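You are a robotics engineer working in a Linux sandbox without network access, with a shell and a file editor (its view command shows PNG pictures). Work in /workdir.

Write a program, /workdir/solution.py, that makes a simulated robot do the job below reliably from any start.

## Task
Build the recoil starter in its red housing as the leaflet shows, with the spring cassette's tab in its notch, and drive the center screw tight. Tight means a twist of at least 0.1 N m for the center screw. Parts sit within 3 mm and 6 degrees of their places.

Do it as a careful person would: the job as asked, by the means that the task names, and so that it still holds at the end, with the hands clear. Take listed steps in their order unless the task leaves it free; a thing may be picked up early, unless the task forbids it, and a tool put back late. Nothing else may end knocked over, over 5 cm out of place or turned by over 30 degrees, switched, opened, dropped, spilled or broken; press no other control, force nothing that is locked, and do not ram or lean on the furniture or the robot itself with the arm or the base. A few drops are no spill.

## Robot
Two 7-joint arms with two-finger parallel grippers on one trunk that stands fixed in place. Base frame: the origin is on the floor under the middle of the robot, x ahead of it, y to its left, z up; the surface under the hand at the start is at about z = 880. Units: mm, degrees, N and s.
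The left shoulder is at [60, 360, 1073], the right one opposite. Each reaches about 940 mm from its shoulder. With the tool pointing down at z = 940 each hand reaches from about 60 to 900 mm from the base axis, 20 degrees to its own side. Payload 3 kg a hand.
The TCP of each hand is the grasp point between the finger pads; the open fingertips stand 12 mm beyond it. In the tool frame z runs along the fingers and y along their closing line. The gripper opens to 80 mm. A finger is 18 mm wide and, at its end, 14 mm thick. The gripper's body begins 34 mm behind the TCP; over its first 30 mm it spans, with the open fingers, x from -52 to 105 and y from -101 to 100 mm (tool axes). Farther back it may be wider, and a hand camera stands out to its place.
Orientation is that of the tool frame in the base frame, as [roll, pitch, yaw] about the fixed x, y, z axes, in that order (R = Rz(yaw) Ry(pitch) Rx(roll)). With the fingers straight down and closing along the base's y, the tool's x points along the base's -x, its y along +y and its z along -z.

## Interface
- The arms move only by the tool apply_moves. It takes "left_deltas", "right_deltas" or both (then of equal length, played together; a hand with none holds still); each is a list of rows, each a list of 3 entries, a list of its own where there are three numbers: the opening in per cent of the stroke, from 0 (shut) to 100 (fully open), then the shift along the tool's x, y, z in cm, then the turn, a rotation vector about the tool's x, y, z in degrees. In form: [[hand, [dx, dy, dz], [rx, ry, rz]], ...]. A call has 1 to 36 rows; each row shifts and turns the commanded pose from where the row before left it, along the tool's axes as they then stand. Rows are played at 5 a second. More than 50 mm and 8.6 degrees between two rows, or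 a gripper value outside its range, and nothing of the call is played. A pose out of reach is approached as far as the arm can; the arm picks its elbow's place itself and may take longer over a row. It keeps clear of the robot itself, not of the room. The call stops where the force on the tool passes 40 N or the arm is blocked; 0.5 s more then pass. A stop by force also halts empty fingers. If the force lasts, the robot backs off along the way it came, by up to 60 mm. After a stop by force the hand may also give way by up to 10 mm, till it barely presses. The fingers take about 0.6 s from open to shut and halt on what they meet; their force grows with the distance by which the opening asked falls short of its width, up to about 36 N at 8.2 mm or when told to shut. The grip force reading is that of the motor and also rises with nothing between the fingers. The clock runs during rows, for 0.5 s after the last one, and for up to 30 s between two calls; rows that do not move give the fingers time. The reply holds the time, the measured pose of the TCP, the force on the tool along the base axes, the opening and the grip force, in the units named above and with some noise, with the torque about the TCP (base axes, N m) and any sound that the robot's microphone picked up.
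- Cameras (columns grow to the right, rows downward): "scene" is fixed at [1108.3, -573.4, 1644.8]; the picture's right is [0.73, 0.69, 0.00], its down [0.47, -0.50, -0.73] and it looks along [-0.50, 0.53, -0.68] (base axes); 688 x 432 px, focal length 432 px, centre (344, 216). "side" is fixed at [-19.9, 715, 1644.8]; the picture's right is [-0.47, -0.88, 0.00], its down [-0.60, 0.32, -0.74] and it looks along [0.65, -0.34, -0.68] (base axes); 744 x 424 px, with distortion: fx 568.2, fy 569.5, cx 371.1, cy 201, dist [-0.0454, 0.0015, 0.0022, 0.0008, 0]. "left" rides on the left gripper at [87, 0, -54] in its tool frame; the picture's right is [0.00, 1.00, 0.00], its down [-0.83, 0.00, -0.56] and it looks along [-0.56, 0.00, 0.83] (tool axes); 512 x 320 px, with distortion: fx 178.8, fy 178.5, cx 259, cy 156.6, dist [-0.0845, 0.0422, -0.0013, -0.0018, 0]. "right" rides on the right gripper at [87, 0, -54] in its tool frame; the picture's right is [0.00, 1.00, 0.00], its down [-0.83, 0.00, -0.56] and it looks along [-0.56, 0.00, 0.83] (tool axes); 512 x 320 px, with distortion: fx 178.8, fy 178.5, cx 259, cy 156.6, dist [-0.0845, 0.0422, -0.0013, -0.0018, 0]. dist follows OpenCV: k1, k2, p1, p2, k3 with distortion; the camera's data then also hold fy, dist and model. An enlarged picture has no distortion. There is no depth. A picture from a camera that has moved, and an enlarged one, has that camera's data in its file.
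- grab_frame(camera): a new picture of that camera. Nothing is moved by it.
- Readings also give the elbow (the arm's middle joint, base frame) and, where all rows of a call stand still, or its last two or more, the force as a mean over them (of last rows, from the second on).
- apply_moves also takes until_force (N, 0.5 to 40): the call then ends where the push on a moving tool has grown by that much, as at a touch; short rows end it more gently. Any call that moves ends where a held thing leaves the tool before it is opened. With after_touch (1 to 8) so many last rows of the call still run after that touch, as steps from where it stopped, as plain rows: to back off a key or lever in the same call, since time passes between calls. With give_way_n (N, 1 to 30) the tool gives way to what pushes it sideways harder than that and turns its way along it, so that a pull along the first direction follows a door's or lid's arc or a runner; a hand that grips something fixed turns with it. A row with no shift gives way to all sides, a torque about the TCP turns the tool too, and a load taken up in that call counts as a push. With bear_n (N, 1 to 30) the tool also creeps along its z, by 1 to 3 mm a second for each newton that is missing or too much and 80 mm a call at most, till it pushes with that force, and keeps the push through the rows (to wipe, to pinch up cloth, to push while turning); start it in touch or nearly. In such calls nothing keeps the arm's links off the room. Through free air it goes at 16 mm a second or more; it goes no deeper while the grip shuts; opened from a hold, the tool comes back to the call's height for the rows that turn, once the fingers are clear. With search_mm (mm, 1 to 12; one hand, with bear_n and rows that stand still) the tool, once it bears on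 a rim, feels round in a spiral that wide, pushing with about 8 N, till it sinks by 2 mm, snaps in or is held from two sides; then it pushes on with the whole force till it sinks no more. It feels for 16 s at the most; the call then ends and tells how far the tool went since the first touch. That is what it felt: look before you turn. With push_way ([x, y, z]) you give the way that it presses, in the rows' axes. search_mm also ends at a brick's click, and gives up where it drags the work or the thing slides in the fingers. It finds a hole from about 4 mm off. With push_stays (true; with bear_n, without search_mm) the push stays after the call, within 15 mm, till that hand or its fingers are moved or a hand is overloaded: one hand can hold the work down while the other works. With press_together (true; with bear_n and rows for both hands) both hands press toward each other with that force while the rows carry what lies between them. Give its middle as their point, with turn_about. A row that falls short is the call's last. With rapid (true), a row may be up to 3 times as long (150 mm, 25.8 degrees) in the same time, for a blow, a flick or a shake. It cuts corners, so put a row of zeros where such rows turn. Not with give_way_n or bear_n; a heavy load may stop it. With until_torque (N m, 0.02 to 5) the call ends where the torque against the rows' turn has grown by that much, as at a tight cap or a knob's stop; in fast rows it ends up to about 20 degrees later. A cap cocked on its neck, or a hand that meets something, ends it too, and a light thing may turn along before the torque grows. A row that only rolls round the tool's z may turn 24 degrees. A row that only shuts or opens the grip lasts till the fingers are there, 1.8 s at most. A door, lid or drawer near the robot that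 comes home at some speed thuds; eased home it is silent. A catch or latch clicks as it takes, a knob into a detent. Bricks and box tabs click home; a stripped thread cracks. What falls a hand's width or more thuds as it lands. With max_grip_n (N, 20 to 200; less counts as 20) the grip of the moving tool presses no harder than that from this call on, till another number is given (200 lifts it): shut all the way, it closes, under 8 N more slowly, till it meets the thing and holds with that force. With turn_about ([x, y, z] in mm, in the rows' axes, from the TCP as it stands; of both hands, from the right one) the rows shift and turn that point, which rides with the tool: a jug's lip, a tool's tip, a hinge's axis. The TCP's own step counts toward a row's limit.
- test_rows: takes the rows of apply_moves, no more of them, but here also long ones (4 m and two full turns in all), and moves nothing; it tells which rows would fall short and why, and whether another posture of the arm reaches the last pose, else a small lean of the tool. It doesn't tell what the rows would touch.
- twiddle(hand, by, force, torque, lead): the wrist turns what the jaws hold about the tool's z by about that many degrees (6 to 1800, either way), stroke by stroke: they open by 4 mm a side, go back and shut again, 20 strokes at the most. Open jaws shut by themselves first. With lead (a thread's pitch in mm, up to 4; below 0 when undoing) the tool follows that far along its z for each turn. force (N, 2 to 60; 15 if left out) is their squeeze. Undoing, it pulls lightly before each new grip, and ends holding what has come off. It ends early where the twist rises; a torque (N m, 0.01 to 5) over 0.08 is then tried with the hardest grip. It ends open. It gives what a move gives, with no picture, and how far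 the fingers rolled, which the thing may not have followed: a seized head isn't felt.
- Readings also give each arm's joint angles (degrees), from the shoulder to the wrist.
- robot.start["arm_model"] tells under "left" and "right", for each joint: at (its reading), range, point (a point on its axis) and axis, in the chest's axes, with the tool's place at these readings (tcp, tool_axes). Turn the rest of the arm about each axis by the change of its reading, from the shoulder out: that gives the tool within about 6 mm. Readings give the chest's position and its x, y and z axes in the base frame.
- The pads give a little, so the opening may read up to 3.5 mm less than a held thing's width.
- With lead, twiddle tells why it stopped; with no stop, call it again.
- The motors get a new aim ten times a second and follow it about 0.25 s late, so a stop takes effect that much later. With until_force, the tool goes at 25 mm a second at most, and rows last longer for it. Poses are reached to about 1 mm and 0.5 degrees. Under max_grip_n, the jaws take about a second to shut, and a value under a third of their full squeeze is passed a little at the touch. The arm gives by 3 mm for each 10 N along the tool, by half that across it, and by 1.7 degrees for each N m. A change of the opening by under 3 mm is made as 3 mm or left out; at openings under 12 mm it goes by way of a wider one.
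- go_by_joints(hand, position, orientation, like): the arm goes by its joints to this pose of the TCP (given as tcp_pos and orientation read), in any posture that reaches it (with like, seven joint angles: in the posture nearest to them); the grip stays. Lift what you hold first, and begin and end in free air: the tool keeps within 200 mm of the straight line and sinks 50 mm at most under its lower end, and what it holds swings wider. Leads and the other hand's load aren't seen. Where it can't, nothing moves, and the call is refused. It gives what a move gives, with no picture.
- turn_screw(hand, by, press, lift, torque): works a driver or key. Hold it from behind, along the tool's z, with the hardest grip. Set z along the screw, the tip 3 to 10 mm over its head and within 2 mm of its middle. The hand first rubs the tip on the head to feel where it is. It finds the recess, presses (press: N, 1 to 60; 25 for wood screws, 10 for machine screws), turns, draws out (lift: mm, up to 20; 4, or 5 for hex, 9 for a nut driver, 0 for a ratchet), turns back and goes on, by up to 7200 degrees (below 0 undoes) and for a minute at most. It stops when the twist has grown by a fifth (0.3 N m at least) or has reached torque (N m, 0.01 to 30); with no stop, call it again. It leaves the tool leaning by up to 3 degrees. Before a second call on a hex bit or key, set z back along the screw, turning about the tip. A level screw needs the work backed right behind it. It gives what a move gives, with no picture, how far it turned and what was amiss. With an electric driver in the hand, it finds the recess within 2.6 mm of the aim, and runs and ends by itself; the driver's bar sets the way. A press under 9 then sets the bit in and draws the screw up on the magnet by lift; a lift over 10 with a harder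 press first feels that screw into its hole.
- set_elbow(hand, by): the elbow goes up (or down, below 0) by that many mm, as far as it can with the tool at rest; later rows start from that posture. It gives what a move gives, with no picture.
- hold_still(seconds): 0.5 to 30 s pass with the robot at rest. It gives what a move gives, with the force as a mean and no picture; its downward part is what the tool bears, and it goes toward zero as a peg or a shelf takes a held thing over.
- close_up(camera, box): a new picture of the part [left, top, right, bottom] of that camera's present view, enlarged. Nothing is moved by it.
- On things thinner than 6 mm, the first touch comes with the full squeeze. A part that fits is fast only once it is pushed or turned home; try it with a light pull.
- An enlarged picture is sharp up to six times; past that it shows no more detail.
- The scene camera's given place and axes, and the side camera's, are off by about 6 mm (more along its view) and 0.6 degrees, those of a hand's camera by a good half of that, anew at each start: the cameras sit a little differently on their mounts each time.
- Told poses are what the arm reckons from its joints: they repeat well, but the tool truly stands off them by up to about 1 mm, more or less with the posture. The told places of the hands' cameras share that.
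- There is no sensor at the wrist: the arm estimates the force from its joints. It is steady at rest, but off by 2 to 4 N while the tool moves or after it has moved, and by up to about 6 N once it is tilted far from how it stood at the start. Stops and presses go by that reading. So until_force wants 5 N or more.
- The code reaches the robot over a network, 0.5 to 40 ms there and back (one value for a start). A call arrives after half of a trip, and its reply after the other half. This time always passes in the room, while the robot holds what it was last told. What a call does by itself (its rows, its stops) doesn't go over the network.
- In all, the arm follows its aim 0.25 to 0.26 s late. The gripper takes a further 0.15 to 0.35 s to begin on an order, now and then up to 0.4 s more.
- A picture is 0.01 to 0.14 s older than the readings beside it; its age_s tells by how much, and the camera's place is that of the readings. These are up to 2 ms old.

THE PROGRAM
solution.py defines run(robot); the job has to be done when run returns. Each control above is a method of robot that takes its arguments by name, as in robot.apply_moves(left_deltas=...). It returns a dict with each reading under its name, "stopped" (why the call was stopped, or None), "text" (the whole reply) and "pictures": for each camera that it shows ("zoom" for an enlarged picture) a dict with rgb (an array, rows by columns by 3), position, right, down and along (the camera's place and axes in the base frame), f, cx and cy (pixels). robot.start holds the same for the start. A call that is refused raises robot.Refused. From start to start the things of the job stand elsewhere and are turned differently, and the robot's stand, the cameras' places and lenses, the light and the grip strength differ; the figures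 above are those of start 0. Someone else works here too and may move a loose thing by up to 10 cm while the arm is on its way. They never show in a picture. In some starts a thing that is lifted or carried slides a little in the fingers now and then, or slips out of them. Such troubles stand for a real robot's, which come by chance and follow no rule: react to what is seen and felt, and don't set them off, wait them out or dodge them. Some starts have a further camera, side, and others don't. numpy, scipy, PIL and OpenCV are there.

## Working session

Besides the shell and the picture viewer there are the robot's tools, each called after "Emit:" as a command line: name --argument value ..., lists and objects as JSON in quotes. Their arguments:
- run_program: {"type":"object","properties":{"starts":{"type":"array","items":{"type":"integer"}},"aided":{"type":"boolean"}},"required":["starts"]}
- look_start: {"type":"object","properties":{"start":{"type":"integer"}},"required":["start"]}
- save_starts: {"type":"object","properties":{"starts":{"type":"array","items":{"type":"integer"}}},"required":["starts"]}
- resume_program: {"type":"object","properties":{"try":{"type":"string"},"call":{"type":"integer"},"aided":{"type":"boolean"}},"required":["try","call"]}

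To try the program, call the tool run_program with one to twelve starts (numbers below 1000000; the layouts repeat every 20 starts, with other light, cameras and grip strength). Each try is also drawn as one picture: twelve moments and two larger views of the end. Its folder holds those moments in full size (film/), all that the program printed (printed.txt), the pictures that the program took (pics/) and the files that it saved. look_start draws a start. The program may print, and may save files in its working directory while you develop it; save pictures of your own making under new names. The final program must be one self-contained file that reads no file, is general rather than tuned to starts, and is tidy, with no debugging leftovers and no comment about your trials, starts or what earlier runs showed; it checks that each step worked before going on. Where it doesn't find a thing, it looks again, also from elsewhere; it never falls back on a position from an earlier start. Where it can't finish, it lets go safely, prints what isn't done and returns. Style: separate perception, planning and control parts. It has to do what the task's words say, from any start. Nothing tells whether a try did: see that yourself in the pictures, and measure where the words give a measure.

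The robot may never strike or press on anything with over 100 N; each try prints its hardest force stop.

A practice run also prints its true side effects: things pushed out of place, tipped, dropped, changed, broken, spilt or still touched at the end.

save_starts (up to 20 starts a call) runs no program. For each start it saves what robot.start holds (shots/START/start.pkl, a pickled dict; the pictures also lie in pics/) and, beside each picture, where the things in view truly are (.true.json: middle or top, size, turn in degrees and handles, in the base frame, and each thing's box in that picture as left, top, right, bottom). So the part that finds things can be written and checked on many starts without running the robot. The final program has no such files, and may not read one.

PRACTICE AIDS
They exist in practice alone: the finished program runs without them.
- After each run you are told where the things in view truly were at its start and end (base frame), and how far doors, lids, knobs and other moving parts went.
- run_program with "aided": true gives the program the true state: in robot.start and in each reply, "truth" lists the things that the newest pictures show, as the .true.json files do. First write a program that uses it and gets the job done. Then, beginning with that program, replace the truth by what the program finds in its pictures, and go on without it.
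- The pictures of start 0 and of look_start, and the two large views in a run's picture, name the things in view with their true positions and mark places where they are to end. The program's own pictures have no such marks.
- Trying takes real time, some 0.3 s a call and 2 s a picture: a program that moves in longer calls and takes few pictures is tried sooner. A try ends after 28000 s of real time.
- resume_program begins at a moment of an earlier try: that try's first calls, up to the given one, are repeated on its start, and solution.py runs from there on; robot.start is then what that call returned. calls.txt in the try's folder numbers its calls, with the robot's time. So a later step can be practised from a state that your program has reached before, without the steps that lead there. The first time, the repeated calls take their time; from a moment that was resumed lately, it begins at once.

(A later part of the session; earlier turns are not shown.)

```bash
cd /workdir; sed -n 1,330p dev/src/e_control.py
```

```text
# ---------------------------------------------------------------------------
# Control: the arms, and the steps of the job
# ---------------------------------------------------------------------------

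ATTEMPTS = 6
LIKELY = 0.3     # a wide view's likeness that is worth a closer look
CERTAIN = 0.5    # the support at which a fitted pose is believed
DISTINCT = 0.66  # the same for a small part, which has many look-alikes
FAINT = 0.35     # below this support, a thing is not where it was expected
ASIDES = (-55, 55)
PECKS = np.vstack([np.zeros(3), 0.7 * heading(np.array([0, 120, 240])), 1.3 * heading(np.array([60, 180, 300]))])


class Setback(Exception):
    """Something went wrong that another attempt may mend."""


class Unfinished(Exception):
    """The job cannot go on."""


class Body:
    """The robot, with the newest of each of its readings."""

    def __init__(self, robot):
        self.robot, self.readings = robot, dict(robot.start)

    def call(self, control, **arguments):
        try:
            reply = getattr(self.robot, control)(**arguments)
        except self.robot.Refused as refusal:
            raise Setback(f'{control} was refused: {refusal}') from refusal
        self.readings.update(reply)
        return reply


@dataclass
class Hold:
    """What a hand holds: its pose in the tool frame, the opening on it, and where it came from."""
    item: Item
    frame: np.ndarray
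    opening: float
    source: np.ndarray


class Arm:
    """One arm with its gripper and its camera."""

    def __init__(self, body, side):
        self.body, self.side = body, side
        self.lens = body.robot.start['pictures'][side]
        self.told_mount = inverse(self.pose) @ camera_pose(self.lens)
        self.mount, self.white = self.told_mount, None
        self.aim, self.gap, self.hold = self.pose, self.opening, None

    def reading(self, name):
        return self.body.readings[f'{self.side}_{name}']

    @property
    def pose(self):
        turn = Rotation.from_euler('xyz', self.reading('orientation'), degrees=True)
        return pose(self.reading('tcp_pos'), turn.as_rotvec(degrees=True))

    @property
    def opening(self):
        return self.reading('opening')

    def row(self, shift=(0, 0, 0), turn=(0, 0, 0)):
        return [float(min(100, 100 * self.gap / FULL_OPENING)), [float(v) / 10 for v in shift], [float(v) for v in turn]]

    def play(self, rows, **options):
        """Plays rows and tells why they stopped, if they did; a lost load is a setback."""
        reply = self.body.call('apply_moves', **{f'{self.side}_deltas': rows}, **options)
        stopped = reply['stopped']
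        if stopped or 'out of reach' in reply['text'] or 'bear_n' in options:
            self.aim = self.pose
        if self.hold and (self.opening < self.hold.opening - 4 or 'left the tool' in (stopped or '')):
            item, self.hold = self.hold.item, None
            item.pose = None
            item.whereabouts = origin(self.pose)
            raise Setback(f'the {item.part.name} slipped out of the fingers')
        return stopped

    def move(self, *tools, step=40.0, swing=8.0, **options):
        """Goes through these tool poses in straight lines; the step and the swing are per row."""
        legs = []
        for start, end in zip((self.aim, *tools), tools):
            shift, turn = origin(end) - origin(start), turn_of(inverse(start) @ end)
            count = int(max(length(shift) / step, length(turn) / swing)) + 1
            legs += [shifted(start @ pose(turn=turn * share), shift * share) for share in np.arange(1, count + 1) / count]
        for first in range(0, len(legs), 36):
            chunk = legs[first:first + 36]
            steps = [inverse(start) @ end for start, end in zip([self.aim, *chunk], chunk)]
            self.aim = chunk[-1]
            stopped = self.play([self.row(origin(change), turn_of(change)) for change in steps], **options)
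            if stopped:
                return stopped
        return None

    def shift(self, offset, **options):
        return self.move(shifted(self.aim, offset), **options)

    def settle(self, tool, point=FINGERTIP * UP):
        """Goes to a pose and works off the error at one point of the tool.

        Each correction comes with a small rise, which frees the joints' friction.
        """
        if self.move(tool, step=5, until_force=15):
            self.shift(5 * UP)
            raise Setback(f'the {self.side} hand met something')
        for _ in range(5):
            miss, turn = point_in(tool, point) - point_in(self.pose, point), turn_of(tool @ inverse(self.pose))
            if length(miss[:2]) < 0.25 and abs(miss[2]) < 0.6 and length(turn) < 0.6:
                break
            better = shifted(turned(self.aim, 0.7 * turn * (length(turn) > 0.3), point_in(self.aim, point)), 0.7 * miss)
            self.move(shifted(better, 3 * UP), better)
        if difference(self.pose, tool)[0] > 3:
            raise Setback(f'the {self.side} hand did not get to its place')
        self.aim = tool

    def grip(self, gap):
        """Opens or shuts the fingers and waits till they stand still."""
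        self.gap = gap
        for _ in range(4):
            before = self.opening
            self.play([self.row()] * 3)
            if abs(self.opening - before) < 0.3 or abs(self.opening - gap) < 1:
                break

    def pause(self):
        """Stands still for a moment, and so notices a lost load."""
        self.play([self.row()])

    def release(self, gap):
        self.hold = None
        self.grip(gap)

    def twiddle(self, turns, lead):
        """Turns what stands between the fingers; tells whether it became too hard."""
        reply = self.body.call('twiddle', hand=self.side, by=float(360 * turns), lead=lead, force=15)
        self.aim, self.gap = self.pose, self.opening
        return 'too hard' in reply['text']

    @property
    def torque(self):
        """The twist on the hand about the vertical."""
        return self.reading('moment')[2]

    def picture(self, point, radius):
        """An enlarged picture of what is round a point."""
        local = point_in(inverse(self.pose @ self.mount), point)
        flat = np.clip(local[:2] / max(local[2], 20), -1.3, 1.3)
        k1, k2 = self.lens.get('dist', (0, 0))[:2]
        centre = [self.lens['cx'], self.lens['cy']] + self.lens['f'] * flat * (1 + k1 * flat @ flat + k2 * (flat @ flat) ** 2)
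        size = np.array(self.lens['rgb'].shape[1::-1])
        half = size / 2 * np.clip(2 * radius * self.lens['f'] * np.hypot(1, flat[1]) / max(local[2], 20) / size[1], 1 / 6, 1)
        centre = np.clip(centre, half, size - half)
        box = [int(round(value)) for value in (*(centre - half), *(centre + half))]
        return self.body.call('close_up', camera=self.side, box=box)['pictures']['zoom']

    @property
    def fingers(self):
        """The fingers, as things that block a view."""
        return [(finger_shape(self.opening), self.pose @ FINGER_AXES)]

    def view(self, point, radius):
        picture = self.picture(point, radius)
        return View(picture, camera_pose(picture) @ inverse(self.told_mount) @ self.mount, self.white, self.fingers)

    def calibrate(self):
        """Learns from the fingers how the camera sits; tells whether they showed well."""
        pictures, openings = [], []
        for gap, sides in ((76, (-44, 44)), (18, (0,))):
            self.grip(gap)
            pictures += [self.picture(point_in(self.pose, (0, side, 2)), 16.5) for side in sides]
            openings += [self.opening] * len(sides)
        self.mount, self.white, support = calibrate(pictures, openings, self.told_mount)
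        self.gap = FULL_OPENING
        return support > CERTAIN


class Crew:
    """Both arms, on routes over the kit and out of each other's way."""

    def __init__(self, robot):
        self.body, self.bench = Body(robot), Bench()
        self.planner = Planner(robot.start, self.bench)
        self.arms = {side: Arm(self.body, side) for side in self.planner.reach}

    def reach(self, arm):
        return self.planner.reach[arm.side]

    def other(self, arm):
        return next(other for other in self.arms.values() if other is not arm)

    def nearer(self, point):
        return self.arms[self.planner.nearer_arm(point)]

    def travel(self, arm, tool, alone=True):
        """Rises, crosses over to a tool pose and sinks to it."""
        if alone:
            self.park(self.other(arm))
        load = placed(arm.hold.frame, arm.hold.item.part.shape.hull) if arm.hold else np.zeros((0, 3))
        route = self.reach(arm).route(arm.aim, tool, self.bench.top + 10, load)
        pace = {'step': 25, 'swing': 5} if arm.hold else {}
        for leg, options in ((route[:1], {'step': 15}), (route[1:-1], pace), (route[-1:], {'step': 10})):
            if difference(arm.aim, leg[-1])[0] + difference(arm.aim, leg[-1])[1] > 1.5 and arm.move(*leg, **options):
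                raise Setback(f'the {arm.side} hand met something on its way')

    def park(self, arm):
        place = self.planner.parking(arm.side)
        if difference(arm.aim, place)[0] > 30:
            self.travel(arm, place, alone=False)


class Scout:
    """Moves the cameras about, and keeps the bench's poses up to date."""

    def __init__(self, crew):
        self.crew, self.bench, self.planner = crew, crew.bench, crew.planner

    def calibrate(self):
        for arm in self.crew.arms.values():
            for yaw, lean in ((0, -30), (40, -10), (-40, -10)):
                self.crew.travel(arm, pointing_down(origin(self.planner.parking(arm.side)), yaw, lean), alone=False)
                if arm.calibrate():
                    break

    def views(self, arm, point, radii, height=CLEAR_HEIGHT + FINGERTIP, asides=ASIDES):
        """Views of a point, of each radius, from each side."""
        views = []
        for aside in np.subtract(asides, self.planner.beyond(point, SIDE_ROOM - np.ptp(asides) / 2)):
            self.crew.travel(arm, self.crew.reach(arm).viewpoint(point, self.bench.level + height, aside))
            views += [arm.view(point, radius) for radius in radii]
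        return views

    def overview(self, spot):
        return self.views(self.crew.nearer(spot), spot, [130], LOOKOUT_HEIGHT, [0])[0]

    def examine(self, item, frame):
        """Has a close look at what seems to be the item in this pose; tells whether it is."""
        part, middle = item.part, point_in(frame, item.part.shape.middle)
        views = self.views(self.crew.nearer(middle), middle, [min(part.shape.radius + 15, 115)])
        found = identify(part, views, frame, self.bench.besides(item))
        if found.support < (DISTINCT if part.small else CERTAIN):
            return False
        item.pose = oriented_housing(views, found.pose) if part is HOUSING else found.pose
        return True

    def pick_out(self, item, views):
        """Examines what looks most like the item in these wide views; tells whether it was found."""
        guesses = [pair for view in views for pair in guess(item.part, view, self.bench.level, self.bench.besides(item))
                   if pair[1] > LIKELY and self.planner.in_reach(origin(pair[0]))]
        return any(self.examine(item, frame) for frame, _ in sorted(guesses, key=lambda pair: -pair[1])[:6])

    def search(self, item, spots):
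        """Looks over these spots until the item is found."""
        item.pose = None
        if not any(self.pick_out(item, [self.overview(spot)]) for spot in spots):
            raise Unfinished(f'the {item.part.name} is nowhere to be seen')

    def locate(self, item):
        """Finds the item where it was last seen, or else round about."""
        if item.pose is not None:
            item.whereabouts = item.middle
            if self.examine(item, item.pose):
                return
        self.search(item, self.planner.lookouts(origin(self.bench.housing.pose) if item.whereabouts is None else item.whereabouts))

    def survey(self):
        """Finds the housing, and then what lies beside it, from large to small."""
        picture = self.crew.body.robot.start['pictures']['scene']
        hints = guess(HOUSING, View(picture, camera_pose(picture), np.full(3, 200)), TABLE_HEIGHT, [])
        spots = [origin(frame) for frame, _ in hints if self.planner.in_reach(origin(frame))]
        self.search(self.bench.housing, spots[:2] + self.planner.lookouts(self.planner.straight_ahead))
        views = [self.overview(origin(self.bench.housing.pose) + side * 200 * Y) for side in (1, -1)]
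        for item in sorted(self.bench.items[1:], key=lambda item: -item.part.shape.radius):
            self.pick_out(item, views)
        self.bench.share_out_pawls()

    def refit_base(self, item, views, frame):
        """Measures what the item sits on or is to sit on, with the item in this pose."""
        base, others = item.base, [*self.bench.besides(item.base, item), (item.part.shape, frame)]
        found = track(base.part.shape, views, levelled(base.pose), others, (1.5, 1.5, 0.3, 1.5 * bool(base.part.period)))
        if found.support > FAINT:
            self.bench.update_assembly(base, found.pose)

    def inspect(self, item):
        """Measures an item that was put on its seat, and what it sits on; tells whether it showed there."""
        part, housing, views = item.part, self.bench.housing, []
        for aside in ASIDES:
            pair = self.views(self.crew.nearer(item.middle), item.middle, (part.shape.radius + 10, 88), asides=[aside])
            align(pair, HOUSING.shape, housing.pose, self.bench.besides(housing))
            views += pair
        if item.base is not housing:
            self.refit_base(item, views, item.pose)
        others = self.bench.besides(item)
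        found = track(part.at_rest(item.pose), views, item.pose, others, (1.5, 2, 2, 3 * bool(part.period)))
        found = respun(part, views, found, others)
        item.pose = found.pose
        return found.support > CERTAIN

    def measure_held(self, arm, views, slack):
        item = arm.hold.item
        found = track(item.part.shape, views, arm.pose @ arm.hold.frame, self.bench.besides(item), slack)
        if found.support > FAINT:
            arm.hold.frame = inverse(arm.pose) @ found.pose

    def measure_fit(self, arm):
        """With an item held over its seat, measures both."""
        item = arm.hold.item
        frame = arm.pose @ arm.hold.frame
        views = [arm.view(origin(frame), max(item.part.shape.radius + 8, 22)),
                 arm.view(item.base.middle * [1, 1, 0] + origin(item.goal(frame)) * UP, min(item.base.part.shape.radius + 5, 85))]
        self.measure_held(arm, views, (1.2, 1, 2, 2 * (item.part.period > 0)))
        self.refit_base(item, views, arm.pose @ arm.hold.frame)

    def measure_bit(self, arm):
        """With the other hand's camera, measures the held driver's tip against the screw's head."""
        helper, plate, screw = self.crew.other(arm), self.bench.plate, self.bench.screw
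        frame, views = arm.pose @ arm.hold.frame, []
        for tool in self.planner.side_views(helper.side, screw.middle):
            self.crew.travel(helper, tool, alone=False)
            views.append(helper.view(origin(frame) + 8 * UP, 38))
            align(views[-1:], PLATE.shape, plate.pose, [(SCREW.standing, screw.pose)])
            align(views[-1:], SCREW.standing, screw.pose, [], 0.3)
        bit = track(DRIVER.shape, views, frame, [], (4, 2, 1.5, 0))
        if bit.support < FAINT:
```

```bash
cd /workdir; sed -n 330,600p dev/src/e_control.py
```

```text
        if bit.support < FAINT:
            raise Setback('the bit does not show over the screw')
        pads = point_in(frame, DRIVING_JAW.point)
        frame = turned(frame, swing(origin(frame) - pads, origin(bit.pose) - pads), pads)
        arm.hold.frame = inverse(arm.pose) @ moved_to(frame, origin(bit.pose))


class Builder:
    """The steps of the job."""

    def __init__(self, robot):
        self.crew = Crew(robot)
        self.bench, self.planner, self.scout = self.crew.bench, self.crew.planner, Scout(self.crew)
        self.driver_home = None

    def steps(self):
        """What is to be done, in order: its name and the method that does it."""
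        return [('find the kit', self.find_kit),
                *((f'fit the {item.part.name}', partial(self.fit, item)) for item in self.bench.steps),
                ('run the screw in', self.run_in),
                ('drive the screw tight', self.tighten),
                ('put the screwdriver back', self.put_driver_back)]

    def persist(self, step):
        for _ in range(ATTEMPTS):
            try:
                return step()
            except Setback as setback:
                print(f'Trying again: {setback}.')
                self.let_go()
        raise Unfinished('too many attempts went wrong')

    def let_go(self):
        """Puts back whatever a hand still holds."""
        for arm in self.crew.arms.values():
            if arm.hold:
                with suppress(Setback):
                    self.set_down(arm, arm.hold.source)

    def withdraw(self):
        self.let_go()
        for arm in self.crew.arms.values():
            with suppress(Setback):
                self.crew.park(arm)

    def find_kit(self):
        self.scout.calibrate()
        self.scout.survey()

    def close_on(self, arm, item, frame, plan, away, others):
        """From a short way off: a last look at the item, then the fingers go round it and shut.

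        Returns the item's pose as seen.
        """
        part = item.part
        views = [arm.view(point_in(frame, part.shape.middle), min(part.shape.radius + 10, 100))]
        seen = track(part.at_rest(frame), views, frame, others, (1.2, 0.7, 0.5, 2 * (part.period > 0)))
        if seen.support < FAINT or difference(seen.pose, frame)[0] > 4:
            raise Setback(f'the {part.name} is no longer where it was')
        tool = seen.pose @ plan.grasp
        item.refused.append(tool)
        arm.settle(shifted(tool, 14 * away))
        stopped = arm.move(tool, step=2, until_force=8)
        if not stopped or difference(arm.pose, tool)[0] < 3:
            if stopped:
                arm.shift(away)
            arm.grip(0)
            if -4 < arm.opening - plan.width < 2:
                item.refused.clear()
                return seen.pose
            arm.grip(open_for(plan.width))
        arm.shift(15 * away, step=4)
        raise Setback(f'the fingers did not get a hold on the {part.name}')

    def take(self, item, plan):
        """Picks the item up as planned; returns the arm."""
        arm = self.crew.arms[plan.side]
        arm.gap = open_for(plan.width)
        self.crew.travel(arm, shifted(item.pose @ plan.grasp, APPROACH * UP))
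        frame = self.close_on(arm, item, item.pose, plan, UP, self.bench.besides(item))
        arm.hold = Hold(item, inverse(arm.pose) @ frame, arm.opening, frame)
        item.pose, item.seated = None, False
        arm.shift(16 * UP, step=4)
        return arm

    def pass_on(self, giver, plan):
        """Holds the item out for the other hand, which takes it over; returns that arm."""
        hold, taker, onward = giver.hold, self.crew.other(giver), plan.onward
        shape = hold.item.part.shape
        self.crew.travel(giver, plan.goal @ inverse(hold.frame))
        self.scout.measure_held(giver, [giver.view(point_in(plan.goal, shape.middle), shape.radius + 10)], (1.2, 1.2, 3, 3))
        frame = giver.pose @ hold.frame
        tool, taker.gap = frame @ onward.grasp, open_for(onward.width)
        self.crew.travel(taker, tool @ pose(-STAND_OFF * UP), alone=False)
        try:
            taker.move(tool @ pose(-APPROACH * UP), step=12)
            giver.pause()
            frame = self.close_on(taker, hold.item, frame, onward, -axis(tool), giver.fingers)
        except Setback:
            taker.move(tool @ pose(-STAND_OFF * UP), step=12)
            raise
        upright = moved_to(onward.goal, origin(hold.source))
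        upright = shifted(upright, (lowest(shape, hold.source) - lowest(shape, upright)) * UP)
        taker.hold = Hold(hold.item, inverse(taker.pose) @ frame, taker.opening, upright)
        giver.release(open_for(plan.width))
        giver.move(giver.aim @ pose(-20 * UP), step=4)
        giver.move(giver.aim @ pose(-STAND_OFF * UP), step=15)
        return taker

    def release(self, arm):
        """Opens a little and rises off the item."""
        item = arm.hold.item
        item.pose, item.refused = arm.pose @ arm.hold.frame, []
        arm.release(arm.hold.opening + 7)
        arm.shift(15 * UP, step=4)

    def set_down(self, arm, frame):
        tool = frame @ inverse(arm.hold.frame)
        self.crew.travel(arm, shifted(tool, 18 * UP))
        arm.settle(shifted(tool, 14 * UP))
        arm.move(shifted(tool, -4 * UP), step=2, until_force=6)
        self.release(arm)

    def make_room(self, item):
        """Lays the item out in the open or, where the fingers cannot get round it, pushes it clear."""
        plan = len(item.refused) < 2 and self.planner.removal(item)
        if plan:
            self.set_down(self.take(item, plan), plan.goal)
            return
        plan = self.planner.nudge(item)
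        if plan is None:
            raise Unfinished(f'the {item.part.name} cannot be taken as it lies')
        arm, start = self.crew.arms[plan.side], item.pose @ plan.grasp
        arm.gap = plan.width
        self.crew.travel(arm, shifted(start, APPROACH * UP))
        arm.settle(shifted(start, 14 * UP))
        if arm.move(start, step=2, until_force=8):
            arm.shift(UP)
        arm.move(plan.goal @ plan.grasp, step=3, until_force=10)
        arm.shift(15 * UP, step=4)
        item.pose, item.whereabouts, item.refused = None, origin(plan.goal), []

    def insert(self, arm, goal):
        """Lines the held item up over its seat and pushes it home."""
        item = arm.hold.item
        self.crew.travel(arm, shifted(goal @ inverse(arm.hold.frame), (item.part.entry + 7) * UP))
        for peck in PECKS:
            self.scout.measure_fit(arm)
            goal = item.goal(arm.pose @ arm.hold.frame)
            tool = shifted(goal @ inverse(arm.hold.frame), peck)
            arm.settle(shifted(tool, (item.part.entry + 3) * UP), origin(arm.hold.frame))
            arm.move(shifted(tool, -3.5 * UP), step=1.5, until_force=8)
            proud = origin(arm.pose @ arm.hold.frame)[2] - origin(goal)[2]
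            if proud < min(0.55 * item.part.entry, 4.5):
                arm.move(shifted(item.goal(goal, exact=True) @ inverse(arm.hold.frame), max(proud, 0) * UP), step=1)
                return
            arm.move(shifted(tool, (item.part.entry + 7) * UP), step=4)
        raise Setback(f'the {item.part.name} does not go in')

    def fit(self, item):
        """Brings one part to its seat and checks that it sits there."""
        self.scout.locate(item)
        plan = self.planner.delivery(item)
        if plan is None or (plan.onward and len(item.refused) > 1):
            self.make_room(item)
            raise Setback(f'the {item.part.name} had to be moved first')
        arm = self.take(item, plan)
        if plan.onward:
            arm, plan = self.pass_on(arm, plan), plan.onward
        self.insert(arm, plan.goal)
        self.release(arm)
        item.seated = True
        item.seated = self.scout.inspect(item) and item.sits()
        if not item.seated:
            raise Setback(f'the {item.part.name} does not sit in its place')

    def run_in(self):
        """Turns the screw down with the fingers."""
        arm = self.crew.nearer(self.bench.screw.middle)
        for _ in range(8):
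            arm.gap = open_for(SCREW.jaws[0].width)
            self.crew.travel(arm, shifted(self.planner.over_screw(arm.side), 14 * UP))
            self.scout.refit_base(self.bench.screw, [arm.view(self.bench.plate.middle, 32)], self.bench.screw.pose)
            left, tool = self.bench.thread_left, self.planner.over_screw(arm.side)
            arm.settle(shifted(tool, 7 * UP))
            arm.move(tool, step=2, until_force=8)
            hard = arm.twiddle(min(left / PITCH + 0.7, 2.7), PITCH)
            arm.shift(12 * UP, step=4)
            self.bench.screw.pose = shifted(self.bench.screw.pose, -min(left, 2.7 * PITCH) * UP)
            if not self.scout.inspect(self.bench.screw):
                raise Setback('the screw does not show in its hole')
            if self.bench.thread_left < (1.0 if hard else 0.3):
                return
        raise Unfinished('the screw does not run in')

    def tighten(self):
        driver = self.bench.driver
        self.scout.locate(driver)
        if self.driver_home is not None:
            self.put_driver_back()
        plan = self.planner.driving()
        if plan is None:
            raise Unfinished('the screwdriver cannot be taken as it lies')
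        arm = self.take(driver, plan)
        self.driver_home = arm.hold.source
        for _ in range(8):
            self.stand_on_screw(arm, plan.goal)
            if self.stroke(arm):
                self.crew.park(self.crew.other(arm))
                return
        raise Setback('the screw does not get tight')

    def stand_on_screw(self, arm, goal):
        """Sets the held driver upright, with its tip on the middle of the screw's head."""
        self.crew.travel(arm, shifted(goal @ inverse(arm.hold.frame), 14 * UP), alone=False)
        for _ in range(4):
            self.scout.measure_bit(arm)
            miss = origin(goal) - origin(arm.pose @ arm.hold.frame)
            arm.settle(shifted(goal @ inverse(arm.hold.frame), 5 * UP), origin(arm.hold.frame))
            if length(miss[:2]) < 1.2:
                break
        arm.shift(-12 * UP, step=1, until_force=6)

    def stroke(self, arm):
        """Turns the driver on under a light push and lifts it off; tells whether the screw was tight."""
        tip, down = origin(arm.hold.frame).tolist(), (-UP @ arm.pose[:3, :3]).tolist()

        def turn(angle):
            rows = [arm.row(turn=np.multiply(down, angle / 4))] * 4 + [arm.row()] * 2
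            arm.play(rows, turn_about=tip, bear_n=10, push_way=down)
            return arm.torque

        idle = loaded = turn(0)
        for _ in range(round(STROKE / 6)):
            loaded = turn(6)
            if loaded > idle + 2.2 * TIGHT:
                break
        turn(-6)
        arm.shift(18 * UP, step=2)
        return loaded - arm.torque > TIGHT

    def put_driver_back(self):
        driver, home = self.bench.driver, self.driver_home
        for _ in range(3):
            for arm in self.crew.arms.values():
                if arm.hold:
                    self.set_down(arm, home)
            self.scout.locate(driver)
            if length(driver.middle - point_in(home, DRIVER.shape.middle)) < 15 and angle_between(axis(driver.pose), axis(home)) < 10:
                return
            plan = self.planner.transfer(driver, home)
            if plan is None:
                raise Unfinished('the screwdriver cannot be taken as it lies')
            self.set_down(self.take(driver, plan), plan.goal)
        raise Unfinished('the screwdriver does not stay in its place')


def run(robot):
    builder = Builder(robot)
    steps = builder.steps()
    try:
        while steps:
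            builder.persist(steps[0][1])
            del steps[0]
        print('The starter is built and its screw is tight.')
    except Unfinished as reason:
        print(f'Stopped: {reason}. Not done: {", ".join(name for name, _ in steps)}.')
    finally:
        builder.withdraw()
```

```bash
cd /workdir; cat dev/src/c_vision.py; cat dev/hooks.py dev/drops.py dev/resume.py dev/build.sh dev/ev.sh dev/brief.sh
```

```text
# ---------------------------------------------------------------------------
# Perception: pictures in, poses out
# ---------------------------------------------------------------------------

def camera_pose(picture):
    """A picture's told camera pose: x to the right, y down, z along the view."""
    axes = np.column_stack([picture['right'], picture['down'], picture['along']])
    return pose(picture['position'], Rotation.from_matrix(axes).as_rotvec(degrees=True))


class View:
    """An undistorted picture, where it was taken from, and what stood in the way."""

    def __init__(self, picture, camera, white=None, blinds=()):
        self.rgb = picture['rgb'].astype(np.float32)
        self.focal, self.centre = picture['f'], np.array([picture['cx'], picture['cy']])
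        self.size = np.array(self.rgb.shape[1::-1])
        self.camera, self.white, self.blinds = camera, white, list(blinds)
        self.tone = cv2.GaussianBlur(np.log(self.rgb + 25), (0, 0), 0.8)
        self.maps = {}

    @property
    def eye(self):
        return origin(self.camera)

    def pixels(self, points):
        local = (points - self.eye) @ self.camera[:3, :3]
        return self.centre + self.focal * local[..., :2] / np.maximum(local[..., 2:], 1)

    def rays(self, pixels):
        flat = (np.asarray(pixels, float) - self.centre) / self.focal
        return np.concatenate([flat, 1 + 0 * flat[..., :1]], -1) @ self.camera[:3, :3].T

    def on_level(self, pixels, height):
        """The points at this height that the pixels show."""
        rays = self.rays(pixels)
        return self.eye + rays * ((height - self.eye[2]) / np.minimum(rays[..., 2], -0.05))[..., None]

    def scale(self, point):
        """Pixels per mm at a point."""
        return self.focal / max((point - self.eye) @ axis(self.camera), 20)

    def within(self, pixels, border=2):
        return np.all((pixels > border) & (pixels < self.size - border), -1)

    def lookup(self, image, pixels):
        cells = np.clip(pixels, 0, self.size - 1).astype(int)
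        return image[cells[..., 1], cells[..., 0]]

    def unblocked(self, points, others=()):
        """Which points neither the fingers nor these other things hide."""
        free = np.ones(len(points), bool)
        for shape, frame in [*self.blinds, *others]:
            back = inverse(frame)
            free &= ~shape.hides(placed(back, points), point_in(back, self.eye))
        return free

    def open_map(self):
        """The pixels that the fingers leave free."""
        if 'open' not in self.maps:
            image = np.ones(self.rgb.shape[:2], np.uint8)
            for shape, frame in self.blinds:
                for solid in shape.solids:
                    corners = [[*xy, z] for xy in solid.corners for z in (solid.low, solid.high)]
                    cv2.fillConvexPoly(image, cv2.convexHull(self.pixels(placed(frame, corners)).astype(np.int32)), 0)
            self.maps['open'] = cv2.erode(image, np.ones((5, 5), np.uint8)) > 0
        return self.maps['open']

    def edge_map(self, blur):
        """Per pixel, how sure an edge is there, as a vector at twice the angle of its normal."""
        blur = 2 ** round(np.log2(max(blur, 1)))
        if blur not in self.maps:
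            tone = cv2.GaussianBlur(self.tone, (0, 0), blur / 2) if blur > 1 else self.tone
            du, dv = (cv2.Sobel(tone, cv2.CV_32F, *order) * (blur + 1) / 8 for order in ((1, 0), (0, 1)))
            double = np.dstack([np.sum(du * du - dv * dv, 2), np.sum(2 * du * dv, 2)])
            strength = np.sqrt(length(double))[..., None]
            sure = unit(double) * strength / (strength + 0.09)
            self.maps[blur] = cv2.GaussianBlur(sure, (0, 0), blur / 3)
        return self.maps[blur]

    def colour_map(self, colour):
        """Per pixel, whether it may belong to a thing of this colour."""
        if colour not in self.maps:
            red, green, blue = np.moveaxis(np.log((cv2.GaussianBlur(self.rgb, (0, 0), 1) + 8) / self.white), 2, 0)
            self.maps[colour] = (colour(red - green, green - blue, green) & self.open_map()).astype(np.float32)
        return self.maps[colour]

    def nearest_edges(self, pixels, normals, reach):
        """Along each normal, the offset to the likeliest edge, and that edge's weight."""
        steps = np.arange(-reach - 1, reach + 1.01, 0.5)
        across = pixels[:, None] + steps[:, None] * normals[:, None] - 0.5
        along = normals[:, None, ::-1] * [1, -1]
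        profile = np.mean([cv2.remap(self.tone, (across + k * along).astype(np.float32), None, cv2.INTER_LINEAR,
                                     borderMode=cv2.BORDER_REPLICATE) for k in (-1.5, 0, 1.5)], 0)
        slope = length(profile[:, 2:] - profile[:, :-2])
        before, here, after = slope[:, :-2], slope[:, 1:-1], slope[:, 2:]
        steps = steps[2:-2]
        merit = np.sqrt(here) * ((here >= after) & (here > before)) * np.exp(-(steps / reach) ** 2)
        best = merit.argmax(1)
        before, here, after = (values[np.arange(len(best)), best] for values in (before, here, after))
        offsets = steps[best] + np.clip((before - after) / np.minimum(before - 2 * here + after, -1e-9), -1, 1) / 4
        return offsets, (merit.max(1) > 0.1) * np.minimum(1, here / 0.06)


def likeness(shape, frames, view, blur, colour=None, stride=1):
    """How well the shape, at each of many poses, lies on a view's edges and colours: 0 to 1."""
    eyes = np.einsum('nij,ni->nj', frames[:, :3, :3], view.eye - origin(frames))
    points, tangents, facing = shape.contours(eyes, stride)
    pixels = view.pixels(placed(frames, points))
    du, dv = np.moveaxis(unit(view.pixels(placed(frames, points + 0.1 * tangents)) - pixels), -1, 0)
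    edge = view.lookup(view.edge_map(blur * view.scale(origin(frames).mean(0))), pixels)
    agreement = np.maximum(edge[..., 0] * (dv * dv - du * du) - edge[..., 1] * 2 * du * dv, -0.1)
    shown = view.within(pixels) & view.lookup(view.open_map(), pixels)
    score = np.sum(facing * np.where(shown, agreement, 0.15), 1) / np.maximum(facing.sum(1), 1)
    if colour:
        pixels = view.pixels(placed(frames, shape.core))
        shown = view.within(pixels) & view.lookup(view.open_map(), pixels)
        score *= 0.2 + 0.8 * np.where(shown, view.lookup(view.colour_map(colour), pixels), 0.6).mean(1)
    return score


def climb(shape, frames, views, spread, colour=None, rounds=6, crowd=400):
    """Random search from these poses for the likest one.

    The spread gives the first steps: shifts along and turns about the base axes.
    Returns the pose and its likeness.
    """
    random = np.random.default_rng(1)
    spread = np.array(spread, float)
    for step in np.geomspace(1, min(0.15, 0.5 / spread[0]), rounds):
        parents = frames[random.integers(len(frames), size=crowd)]
        change = random.normal(size=(crowd, 6)) * spread * step
        middles = point_in(parents, shape.middle)
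        frames = np.vstack([frames, pose(middles + change[:, :3], change[:, 3:]) @ shifted(parents, -middles)])
        blur = max(spread[0] * step * 0.8, 0.35)
        scores = np.mean([likeness(shape, frames, view, blur, colour, 2) for view in views], 0)
        frames = frames[np.argsort(-scores)[:crowd // 20]]
    return frames[0], scores.max()


@dataclass
class Fit:
    """A fitted pose, and the share of the expected contours that were found on it."""
    pose: np.ndarray
    support: float


def visible_contours(shape, frame, view, others):
    eye = point_in(inverse(frame), view.eye)
    points, tangents, facing = (piece[0] for piece in shape.contours(eye[None]))
    points, tangents = points[facing], tangents[facing] @ frame[:3, :3].T
    world = placed(frame, points)
    keep = view.within(view.pixels(world), 4) & ~shape.hides(points, eye) & view.unblocked(world, others)
    return points[keep], unit(view.pixels(world + 0.1 * tangents) - view.pixels(world))[keep, ::-1] * [1, -1]


def fit(sights, frame, slack, others, reaches, pivot):
    """Draws a pose onto the edges in some views.

    The sights are pairs of shape and view.  The slack is how far the pose may
    be from the given one, along and about the shape's own axes at the pivot.
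    """
    anchor = inverse(frame @ pose(pivot))
    slack = np.maximum(slack, 1e-3)
    misses, weights = np.zeros(0), np.zeros(0)
    for reach in reaches:
        targets = []
        for shape, view in sights:
            points, normals = visible_contours(shape, frame, view, others)
            if len(points):
                pixels = view.pixels(placed(frame, points))
                span = max(2, round(reach * view.scale(point_in(frame, shape.middle))))
                offsets, weight = view.nearest_edges(pixels, normals, span)
                targets.append((view, points, normals, np.sum(pixels * normals, 1) + offsets, weight, span))
        for _ in range(4 if targets else 0):
            slopes, misses, weights, robust = [], [], [], []
            for view, points, normals, target, weight, span in targets:
                world = placed(frame, points)
                pixels = view.pixels(world)
                pull = np.column_stack([normals * view.focal, -np.sum(normals * (pixels - view.centre), 1)])
                pull = pull @ view.camera[:3, :3].T @ frame[:3, :3] / ((world - view.eye) @ axis(view.camera))[:, None]
                slopes.append(np.hstack([pull, np.radians(np.cross(points - pivot, pull))]))
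                misses.append(target - np.sum(pixels * normals, 1))
                weights.append(weight)
                robust.append(weight / (1 + (misses[-1] / max(0.6, span / 4)) ** 2))
            slopes, misses, weights, robust = map(np.concatenate, (slopes, misses, weights, robust))
            away = anchor @ frame @ pose(pivot)
            away = np.r_[origin(away), turn_of(away)]
            trust = robust / 2
            step = np.linalg.solve(slopes.T * trust @ slopes + np.diag(slack ** -2.0),
                                   slopes.T @ (trust * misses) - away / slack ** 2)
            frame = frame @ pose(step[:3] + pivot, step[3:]) @ pose(-np.asarray(pivot))
    return Fit(frame, np.sum(weights * (np.abs(misses) < 1.2)) / max(len(misses), 25))


def calibrate(pictures, openings, told_mount):
    """A hand camera's true pose on the tool and its white, from pictures of the fingers."""
    sights = [(finger_shape(opening), View(picture, told_mount)) for picture, opening in zip(pictures, openings)]
    frames = pose(lattice(*[np.arange(-12, 13)] * 3)) @ FINGER_AXES
    frame = frames[np.argmax(sum(likeness(shape, frames, view, 1, stride=2) for shape, view in sights))]
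    found = fit(sights, frame, [5, 5, 5, 0.35, 0.35, 0.35], [], (1, 0.6, 0.4, 0.3, 0.3),
                point_in(inverse(frame), origin(told_mount)))
    view, backs = sights[-1][1], lattice(np.array([-1, 1]) * (openings[-1] / 2 + 11.8), range(-3, 8), (8.7,))
    white = np.median(view.lookup(view.rgb, view.pixels(placed(found.pose, backs))), 0) + 8
    return FINGER_AXES @ inverse(found.pose) @ told_mount, white, found.support


def patches(part, view, level):
    """The pixels about which the part's colour gathers at the part's size, strongest first."""
    colour, _, radius = part.mark
    size = radius * view.scale(view.on_level(view.size / 2, level))
    shrink = max(1.0, size / 6)
    image = cv2.resize(view.colour_map(colour), None, fx=1 / shrink, fy=1 / shrink, interpolation=cv2.INTER_AREA)
    size /= shrink
    mass = cv2.GaussianBlur(image, (0, 0), size * 0.6) - cv2.GaussianBlur(image, (0, 0), size * 1.6)
    rows, columns = np.nonzero((mass > 0.07) & (mass >= cv2.dilate(mass, np.ones((int(size) * 2 + 1,) * 2))))
    order = np.argsort(-mass[rows, columns])
    return (np.column_stack([columns, rows])[order] + 0.5) * shrink


def resting(part, rest):
    """The part's shape and its poses, turned all ways, with this direction up and its mark over the origin."""
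    frame = pose(turn=swing(unit(rest), UP))
    shape = part.at_rest(frame)
    frame = shifted(frame, -point_in(frame, part.mark[1]) * [1, 1, 0] - placed(frame, part.shape.hull)[:, 2].min() * UP)
    return shape, frame[None] if part.period == 0 and abs(rest[2]) == 1 else spun(np.arange(0, 360, 5)) @ frame


def unlikeliness(frame):
    """A thing is taken to be upside down only on clear evidence."""
    return 0.25 if tilt_of(frame) > 135 else 0.0


def clashes(part, frame, others):
    """Whether the part in this pose would be inside one of the other things."""
    core = placed(frame, part.at_rest(frame).core)
    return any(np.mean(shape.depth(placed(inverse(place), core)) > 0) > 0.3 for shape, place in others)


def guess(part, view, level, others):
    """Poses at which a wide view may show the part, each with its likeness, best first."""
    guesses = []
    stray = max(2.0, part.mark[2] / 5)
    twins = [point_in(frame, part.mark[1]) for shape, frame in others if shape is part.shape]
    for pixel in patches(part, view, level)[:10]:
        if any(length(view.pixels(twin) - pixel) < 0.7 * part.mark[2] * view.scale(twin) for twin in twins):
            continue
        ray = view.on_level(pixel, np.linspace(level + 70, level, 36))
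        beneath = ray[np.argmin(np.r_[view.unblocked(ray, others)[:-1], False])]
        found = []
        for rest in part.rests:
            shape, frames = resting(part, rest)
            height = point_in(frames[0], part.mark[1])[2]
            frames = shifted(frames, view.on_level(pixel, beneath[2] + height) - height * UP)
            frame, score = climb(shape, frames, [view], [stray, stray, 5, 0, 0, 10], part.colour)
            found.append((frame, score - unlikeliness(frame)))
        guesses.append(max(found, key=lambda pair: pair[1]))
    return sorted((pair for pair in guesses if not clashes(part, pair[0], others)), key=lambda pair: -pair[1])


def refine(shape, views, frame, others, slack):
    """Fits a shape that is near this pose; the slack is for shift, height, tilt and spin."""
    shift, height, tilt, spin = slack
    return fit([(shape, view) for view in views], frame, [shift, shift, height, tilt, tilt, spin], others,
               (1.5, 1.0, 0.6, 0.4), shape.middle)


def track(shape, views, frame, others, slack):
    """Follows a shape that is expected at this pose but may have moved by a few times the slack.

    A farther pose, and then a spun one, must each be clearly better to be believed.
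    """
    shift, height, tilt, spin = slack
    far, _ = climb(shape, frame[None], views, np.array([shift, shift, height, tilt, tilt, spin]) * 1.5)
    straight = moved_to(turned(frame, swing(axis(frame), axis(far)), origin(frame)), origin(far))
    best = refine(shape, views, frame, others, slack)
    for start in (straight, far) if spin else (straight,):
        found = refine(shape, views, start, others, slack)
        best = found if found.support > best.support + 0.04 else best
    return best


def align(views, shape, frame, others, slack=1.5):
    """Moves the cameras of views from one place, so that they show the shape at just this pose."""
    found = track(shape, views, frame, others, (slack, slack, 0.3, 0.5))
    for view in views if found.support > 0.4 else ():
        view.camera = frame @ inverse(found.pose) @ view.camera


def respun(part, views, found, others):
    """Checks a fit's spin, which only small features may show, against all others."""
    if not part.period:
        return found
    shape, pivot = part.at_rest(found.pose), np.asarray(part.mark[1], float)
    frames = found.pose @ pose(pivot) @ spun(np.arange(9, part.period - 8, 1.5)) @ pose(-pivot)
    start = frames[np.argmax(sum(likeness(shape, frames, view, 0.8) for view in views))]
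    start, _ = climb(shape, start[None], views, [1.5, 1.5, 1.5, 0, 0, 3], rounds=4, crowd=200)
    other = refine(shape, views, start, others, (2, 2, 0.5, 4))
    gain = np.mean([np.diff(likeness(shape, np.stack([found.pose, other.pose]), view, 0.8)) for view in views])
    return other if other.support + gain > found.support + 0.03 else found


def unspun(part, frame):
    """Of a round part's equivalent poses, the one with its x uppermost, or ahead when it is upright."""
    if part.period:
        return frame
    return frame @ spun(azimuth((UP if 20 < tilt_of(frame) < 160 else X) @ frame[:3, :3]))


def awry(part, frame):
    """By how many degrees the part is off all ways in which it rests on a level top."""
    return min(angle_between(UP @ unspun(part, frame)[:3, :3], rest) for rest in part.rests)


def tumbled(part, views, mark):
    """The part's poses, turned every way, about where its colour gathers near the mark in all views."""
    colour, middle, radius = part.mark
    points = mark + lattice(*[np.arange(-20, 21, 2.5)] * 3)
    masses = [cv2.GaussianBlur(view.colour_map(colour), (0, 0), 0.6 * radius * view.scale(mark)) for view in views]
    mass = np.prod([view.lookup(image, view.pixels(points)) for view, image in zip(views, masses)], 0)
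    turns = Rotation.from_quat(np.random.default_rng(2).normal(size=(4000, 4))).as_rotvec(degrees=True)
    return pose(points[mass.argmax()], turns) @ pose(-np.asarray(middle))


def identify(part, views, frame, others):
    """The pose of a part that lies about there, however it lies, from enlarged views.

    The arm's own error differs a little from view to view, so the support is
    taken from each view by itself.  A part that would have to lean gets less.
    """
    mark = point_in(frame, part.mark[1])
    marks = mark + unit(mark - views[0].eye) * np.linspace(-20, 20, 9)[:, None]
    stray = max(2.5, part.mark[2] / 8)
    seeds = [(part.shape, tumbled(part, views, mark), 12)] if part.small else []
    for rest in part.rests:
        shape, frames = resting(part, rest)
        frames = np.vstack([shifted(frames, point - point_in(frames[0], part.mark[1])) for point in marks])
        seeds += [(shape, frames, 0), (shape, frames, 12)]
    results = []
    for shape, frames, tilt in seeds:
        start, score = climb(shape, frames, views, [stray, stray, stray, tilt, tilt, 10], part.colour, 7, 600)
        found = refine(part.at_rest(start), views, start, others, (3, 3, tilt + 0.2, 5 * (part.period > 0 or tilt_of(start) > 10)))
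        if not clashes(part, found.pose, others):
            results.append((found.support + score - unlikeliness(start) - tilt / 120, found))
    if not results:
        return Fit(frame, 0.0)
    frame = respun(part, views, max(results, key=lambda result: result[0])[1], others).pose
    support = np.mean([track(part.at_rest(frame), [view], frame, others, (1, 1, 0.5, 0.5)).support for view in views])
    return Fit(unspun(part, frame), support - min(awry(part, frame), 20) / 150)


def oriented_housing(views, frame):
    """Of the housing's three like-looking poses, the one with its black pull handle in place."""
    frames = frame @ spun([0, 120, 240])
    dark = sum(view.lookup(view.colour_map(black), view.pixels(placed(frames, PULL_HANDLE))).mean(1) for view in views)
    return frames[np.argmax(dark)]


# ---- dev hooks ----
import pickle, time, traceback
np.set_printoptions(suppress=True, linewidth=190, precision=1)
LOG = []; EVENTS = []; _STATE = {'t': 0, 'n': 0}
def _v(T): return None if T is None else np.r_[origin(T), turn_of(T)].round(1).tolist()
def note(*a):
    line = f"[{_STATE['n']} {_STATE['t']:.0f}s] " + ' '.join(str(x) for x in a); EVENTS.append(line)
def _wrap(owner, name, after):
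    old = getattr(owner, name) if isinstance(owner, type) else owner[name]
    def new(*a, **k):
        t0 = time.process_time()
        r = old(*a, **k); after(r, time.process_time() - t0, *a, **k); return r
    if isinstance(owner, type): setattr(owner, name, new)
    else: owner[name] = new
def _call(r, dt, body, control, **k):
    _STATE['t'] = r.get('time_s', _STATE['t']); _STATE['n'] += 1
    extra = [l[:130] for l in r['text'].split('\n') if not l.startswith(('left_', 'right_', 'chest', 'time_s', 'left joints', 'right joints'))]
    if extra and control != 'close_up': note('   !', control, extra)
    if control == 'close_up': _STATE['truth'] = [t for t in r.get('truth', []) if 'size' in t]
_wrap(Body, 'call', _call)
def _view(v, dt, arm, point, radius):
    import sys
    f = sys._getframe(2); tags = []
    while f and len(tags) < 8:
        if f.f_code.co_name not in ('new', '<listcomp>', 'views'): tags.append(f.f_code.co_name)
        f = f.f_back
    v.index = len(LOG)
    LOG.append(dict(jpg=cv2.imencode('.png', v.rgb.astype(np.uint8))[1], f=v.focal, centre=v.centre, camera=v.camera, white=v.white, tool=v.blinds[0][1] @ inverse(FINGER_AXES), opening=arm.opening,
                    side=arm.side, tags=tags, truth=_STATE.get('truth'), n=_STATE['n'], point=point, held=arm.hold and (arm.hold.item.part.name, arm.hold.frame)))
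_wrap(Arm, 'view', _view)
_NAMES = {id(s): p.name + k for p in (HOUSING, CASSETTE, REEL, COLLAR, PAWL, PLATE, SCREW, DRIVER) for s, k in ((p.shape, ''), (p.standing, '*')) if s}
FITS = []
def _fitnote(kind):
    def after(r, dt, what, views, frame, others, *a, **k):
        import sys
        if kind == 'refine' and sys._getframe(2).f_code.co_name in ('track', 'identify', 'respun'): return
        name = what.name if isinstance(what, Part) else _NAMES[id(what)]
        FITS.append(dict(kind=kind, name=name, views=[v.index for v in views], frame=frame, others=[(_NAMES.get(id(s)), f) for s, f in others], args=a, pose=r.pose, support=r.support, caller=sys._getframe(2).f_code.co_name))
        note(f'  #{len(FITS) - 1}', kind, name, sys._getframe(2).f_code.co_name, f'sup {r.support:.2f}', _v(r.pose), 'd', np.r_[origin(r.pose) - origin(frame), turn_of(r.pose @ inverse(frame))], f'{dt:.1f}s')
    return after
for _k in ('identify', 'track', 'refine'): _wrap(globals(), _k, _fitnote(_k))
_wrap(globals(), 'guess', lambda r, dt, part, view, *a: note('  guess', part.name, getattr(view, 'index', 'scene'), [(origin(f).round().tolist(), round(float(tilt_of(f))), round(float(s), 2)) for f, s in r[:3]], f'{dt:.1f}s'))
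_wrap(globals(), 'calibrate', lambda r, dt, *a: note('calibrate', f'sup {r[2]:.2f}', r[1], _v(inverse(a[2]) @ r[0]), f'{dt:.1f}s'))
_wrap(Planner, 'transfer', lambda r, dt, pl, item, *a, **k: note('plan', item.part.name, r and (r.side, _v(r.grasp), round(float(r.cost), 1), 'twist', pl.reach[r.side].twist(item.pose @ r.grasp).round(), pl.reach[r.side].twist(r.goal @ r.grasp).round()), f'{dt:.1f}s'))
_wrap(Arm, 'settle', lambda r, dt, arm, tool, point=FINGERTIP * UP: note('    settled', point_in(arm.pose, point) - point_in(tool, point), turn_of(arm.pose @ inverse(tool))))
_wrap(Arm, 'grip', lambda r, dt, arm, gap: gap == 0 and note('    grip', arm.opening))
_wrap(Arm, 'play', lambda r, dt, arm, rows, **k: 'bear_n' in k and note('    torque', arm.torque, 'yaw', azimuth(axis(arm.pose)).round(), 'tip', origin(arm.pose @ arm.hold.frame)))
_wrap(Builder, 'stroke', lambda r, dt, b, arm: note('STROKE', r, arm.torque, origin(arm.pose @ arm.hold.frame)))
_wrap(Builder, 'insert', lambda r, dt, b, arm, goal: note('INSERTED', arm.hold.item.part.name, origin(arm.pose @ arm.hold.frame) - origin(arm.hold.item.goal(arm.pose @ arm.hold.frame)), arm.reading('force')))
_wrap(Item, 'sits', lambda r, dt, item: item.base and note('SITS', item.part.name, r, _v(inverse(item.goal(item.pose)) @ item.pose)))
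_print = print
def print(*a): note('PRINT', *a); _print(f"[{_STATE['n']} {_STATE['t']:.0f}s]", *a)
_run = run
def run(robot):
    try: _run(robot)
    except Exception: note(traceback.format_exc()); _print(traceback.format_exc()[-900:])
    finally:
        pickle.dump(dict(views=LOG, fits=FITS), open('log.pkl', 'wb')); open('events.txt', 'w').write('\n'.join(EVENTS) + '\n')
def _tr(pl, item, r):
    if r is None: return None
    s = (r.side, r.width, _v(r.grasp), 'cost', round(float(r.cost), 1), 'goal', _v(r.goal), 'twist', pl.reach[r.side].twist(r.goal @ r.grasp).round())
    return s + (('ONWARD', _tr(pl, item, r.onward)) if r.onward else ())
for _k in ('relay', 'nudge', 'removal'): _wrap(Planner, _k, lambda r, dt, pl, item, *a, _k=_k: note(_k.upper(), item.part.name, _tr(pl, item, r), f'{dt:.1f}s'))
_wrap(Builder, 'pass_on', lambda r, dt, *a: note('PASSED', r.side, r.opening))
DROP = {DROPS}
def _drop(b, item, rng):
    b.scout.locate(item)
    goal = item.goal(item.pose) if item.base else moved_to(item.pose, origin(b.bench.housing.pose))
    plan = b.planner.transfer(item, goal) if item.base else b.planner.driving()
    src = item.middle
    arm = b.take(item, plan)
    share = rng.uniform(*SHARE)
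    end = plan.goal @ plan.grasp
    p = origin(arm.pose) * (1 - share) + origin(end) * share + rng.normal(size=3) * 12
    p[2] = b.bench.top + 35
    route = b.crew.reach(arm).route(arm.aim, end, b.bench.top + 10)
    tool = moved_to(route[int(share * (len(route) - 1))] if item.base else arm.aim, p)
    b.crew.travel(arm, b.crew.reach(arm).within(tool))
    arm.release(arm.opening + 20)
    item.pose, item.whereabouts = None, origin(arm.pose)
    r = b.crew.body.call('close_up', camera='scene', box=[0, 0, 688, 432])
    note('DROPPED', item.part.name, origin(arm.pose), [(t['name'], t['centre'], t['yaw'], t['tilt']) for t in _STATE['truth'] if item.part.name.split()[-1] in t['name']])
SHARE = (0.1, 0.55)
def _run(robot):
    b = Builder(robot)
    rng = np.random.default_rng(int(robot.start['pictures']['scene']['rgb'].sum()) % 100000)
    try:
        for name, step in b.steps():
            item = step.args[0] if isinstance(step, partial) else b.bench.driver if step == b.tighten else None
            if item and item.part.name in DROP:
                if item is b.bench.driver: b.scout.locate(item); b.driver_home = item.pose
                b.persist(lambda: _drop(b, item, rng))
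            b.persist(step)
            note('DONE', name)
        print('built')
    except Unfinished as e:
        print('STOPPED', e)
    finally:
        b.withdraw()

def _shim(robot):
    robot.start.setdefault('arm_model', {'left': {'at': [18.69, -1.62, 4.9, 103.55, 0.19, 78.13, 23.4], 'range': [[-164.0, 164.0], [-99.0, 99.0], [-164.0, 164.0], [6.0, 174.0], [-164.0, 164.0], [-33.0, 179.0], [-209.0, 119.0]], 'point': [[60.0, 360.0, 0.0], [60.0, 360.0, 0.0], [51.5, 362.9, 315.9], [127.1, 329.9, 318.2], [487.1, 172.7, 319.5], [487.1, 172.7, 319.5], [567.6, 137.5, 212.4]], 'axis': [[0.0, 0.0, -1.0], [0.3204, 0.9473, 0.0], [0.0268, -0.0091, -0.9996], [0.4001, 0.9165, 0.0024], [-0.8969, 0.391, 0.2068], [0.3995, 0.9167, -0.0008], [0.0013, 0.0003, 1.0]], 'slides': [False, False, False, False, False, False, False], 'tcp': [567.4, 137.5, 112.4], 'tool_axes': [[-1.0, 0.0024, 0.0013], [0.0024, 1.0, -0.0003], [-0.0013, -0.0003, -1.0]]}, 'right': {'at': [1.8, -25.22, 4.46, 129.06, 1.95, 76.1, 5.28], 'range': [[-164.0, 164.0], [-99.0, 99.0], [-164.0, 164.0], [6.0, 174.0], [-164.0, 164.0], [-33.0, 179.0], [-209.0, 119.0]], 'point': [[60.0, -360.0, 0.0], [60.0, -360.0, 0.0], [-74.6, -364.2, 285.9], [-0.4, -355.5, 320.9], [390.2, -316.0, 308.7], [390.2, -316.0, 308.7], [477.8, -307.7, 201.7]], 'axis': [[0.0, 0.0, 1.0], [-0.0314, 0.9995, 0.0], [-0.4259, -0.0134, 0.9047], [-0.1016, 0.9943, -0.0331], [0.9665, 0.0908, -0.2402], [-0.0935, 0.9956, 0.0], [0.0, 0.0, -1.0]], 'slides': [False, False, False, False, False, False, False], 'tcp': [477.8, -307.8, 101.7], 'tool_axes': [[-1.0, -0.0015, 0.0], [-0.0015, 1.0, 0.0], [0.0, 0.0, -1.0]]}})
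    robot.start.setdefault('pictures', {})
    for c in ('left', 'right', 'scene'):
        if c not in robot.start['pictures']: robot.start['pictures'][c] = robot.grab_frame(camera=c)['pictures'][c]
_hooked = run
def run(robot):
    _shim(robot); _hooked(robot)
#!/bin/bash
# usage: build.sh [hook files...]
cd /workdir; cat dev/src/[a-z]_*.py "$@" > solution.py; python -c "import ast;ast.parse(open('solution.py').read())" && wc -l solution.py
ev () 
{ 
    awk -F'[[ ]' -v a=$2 -v b=$3 '$2>=a && $2<=b' runs/$1/events.txt | sed -E 's/stopped in row ([0-9]+) \((left|right) hand\): the force on the tool changed.*/touch row \1/; s/ +/ /g' | cut -c1-170
}
#!/bin/bash
# usage: brief.sh RUN : events after each drop, in short
grep -E "DROPPED|PRINT|PASSED|RELAY|NUDGE|REMOVAL|DONE|Traceback|Error|SITS.*False|STROKE" /workdir/runs/$1/events.txt | grep -v "DONE find\|DONE fit the \(spring\|rope\)" | sed -E "s/np.float64//g; s/'starter pawl', //g; s/\[[-0-9., ]{25,}\]//g; s/ +/ /g; s/Trying again: //" | cut -c1-${2:-170}
```

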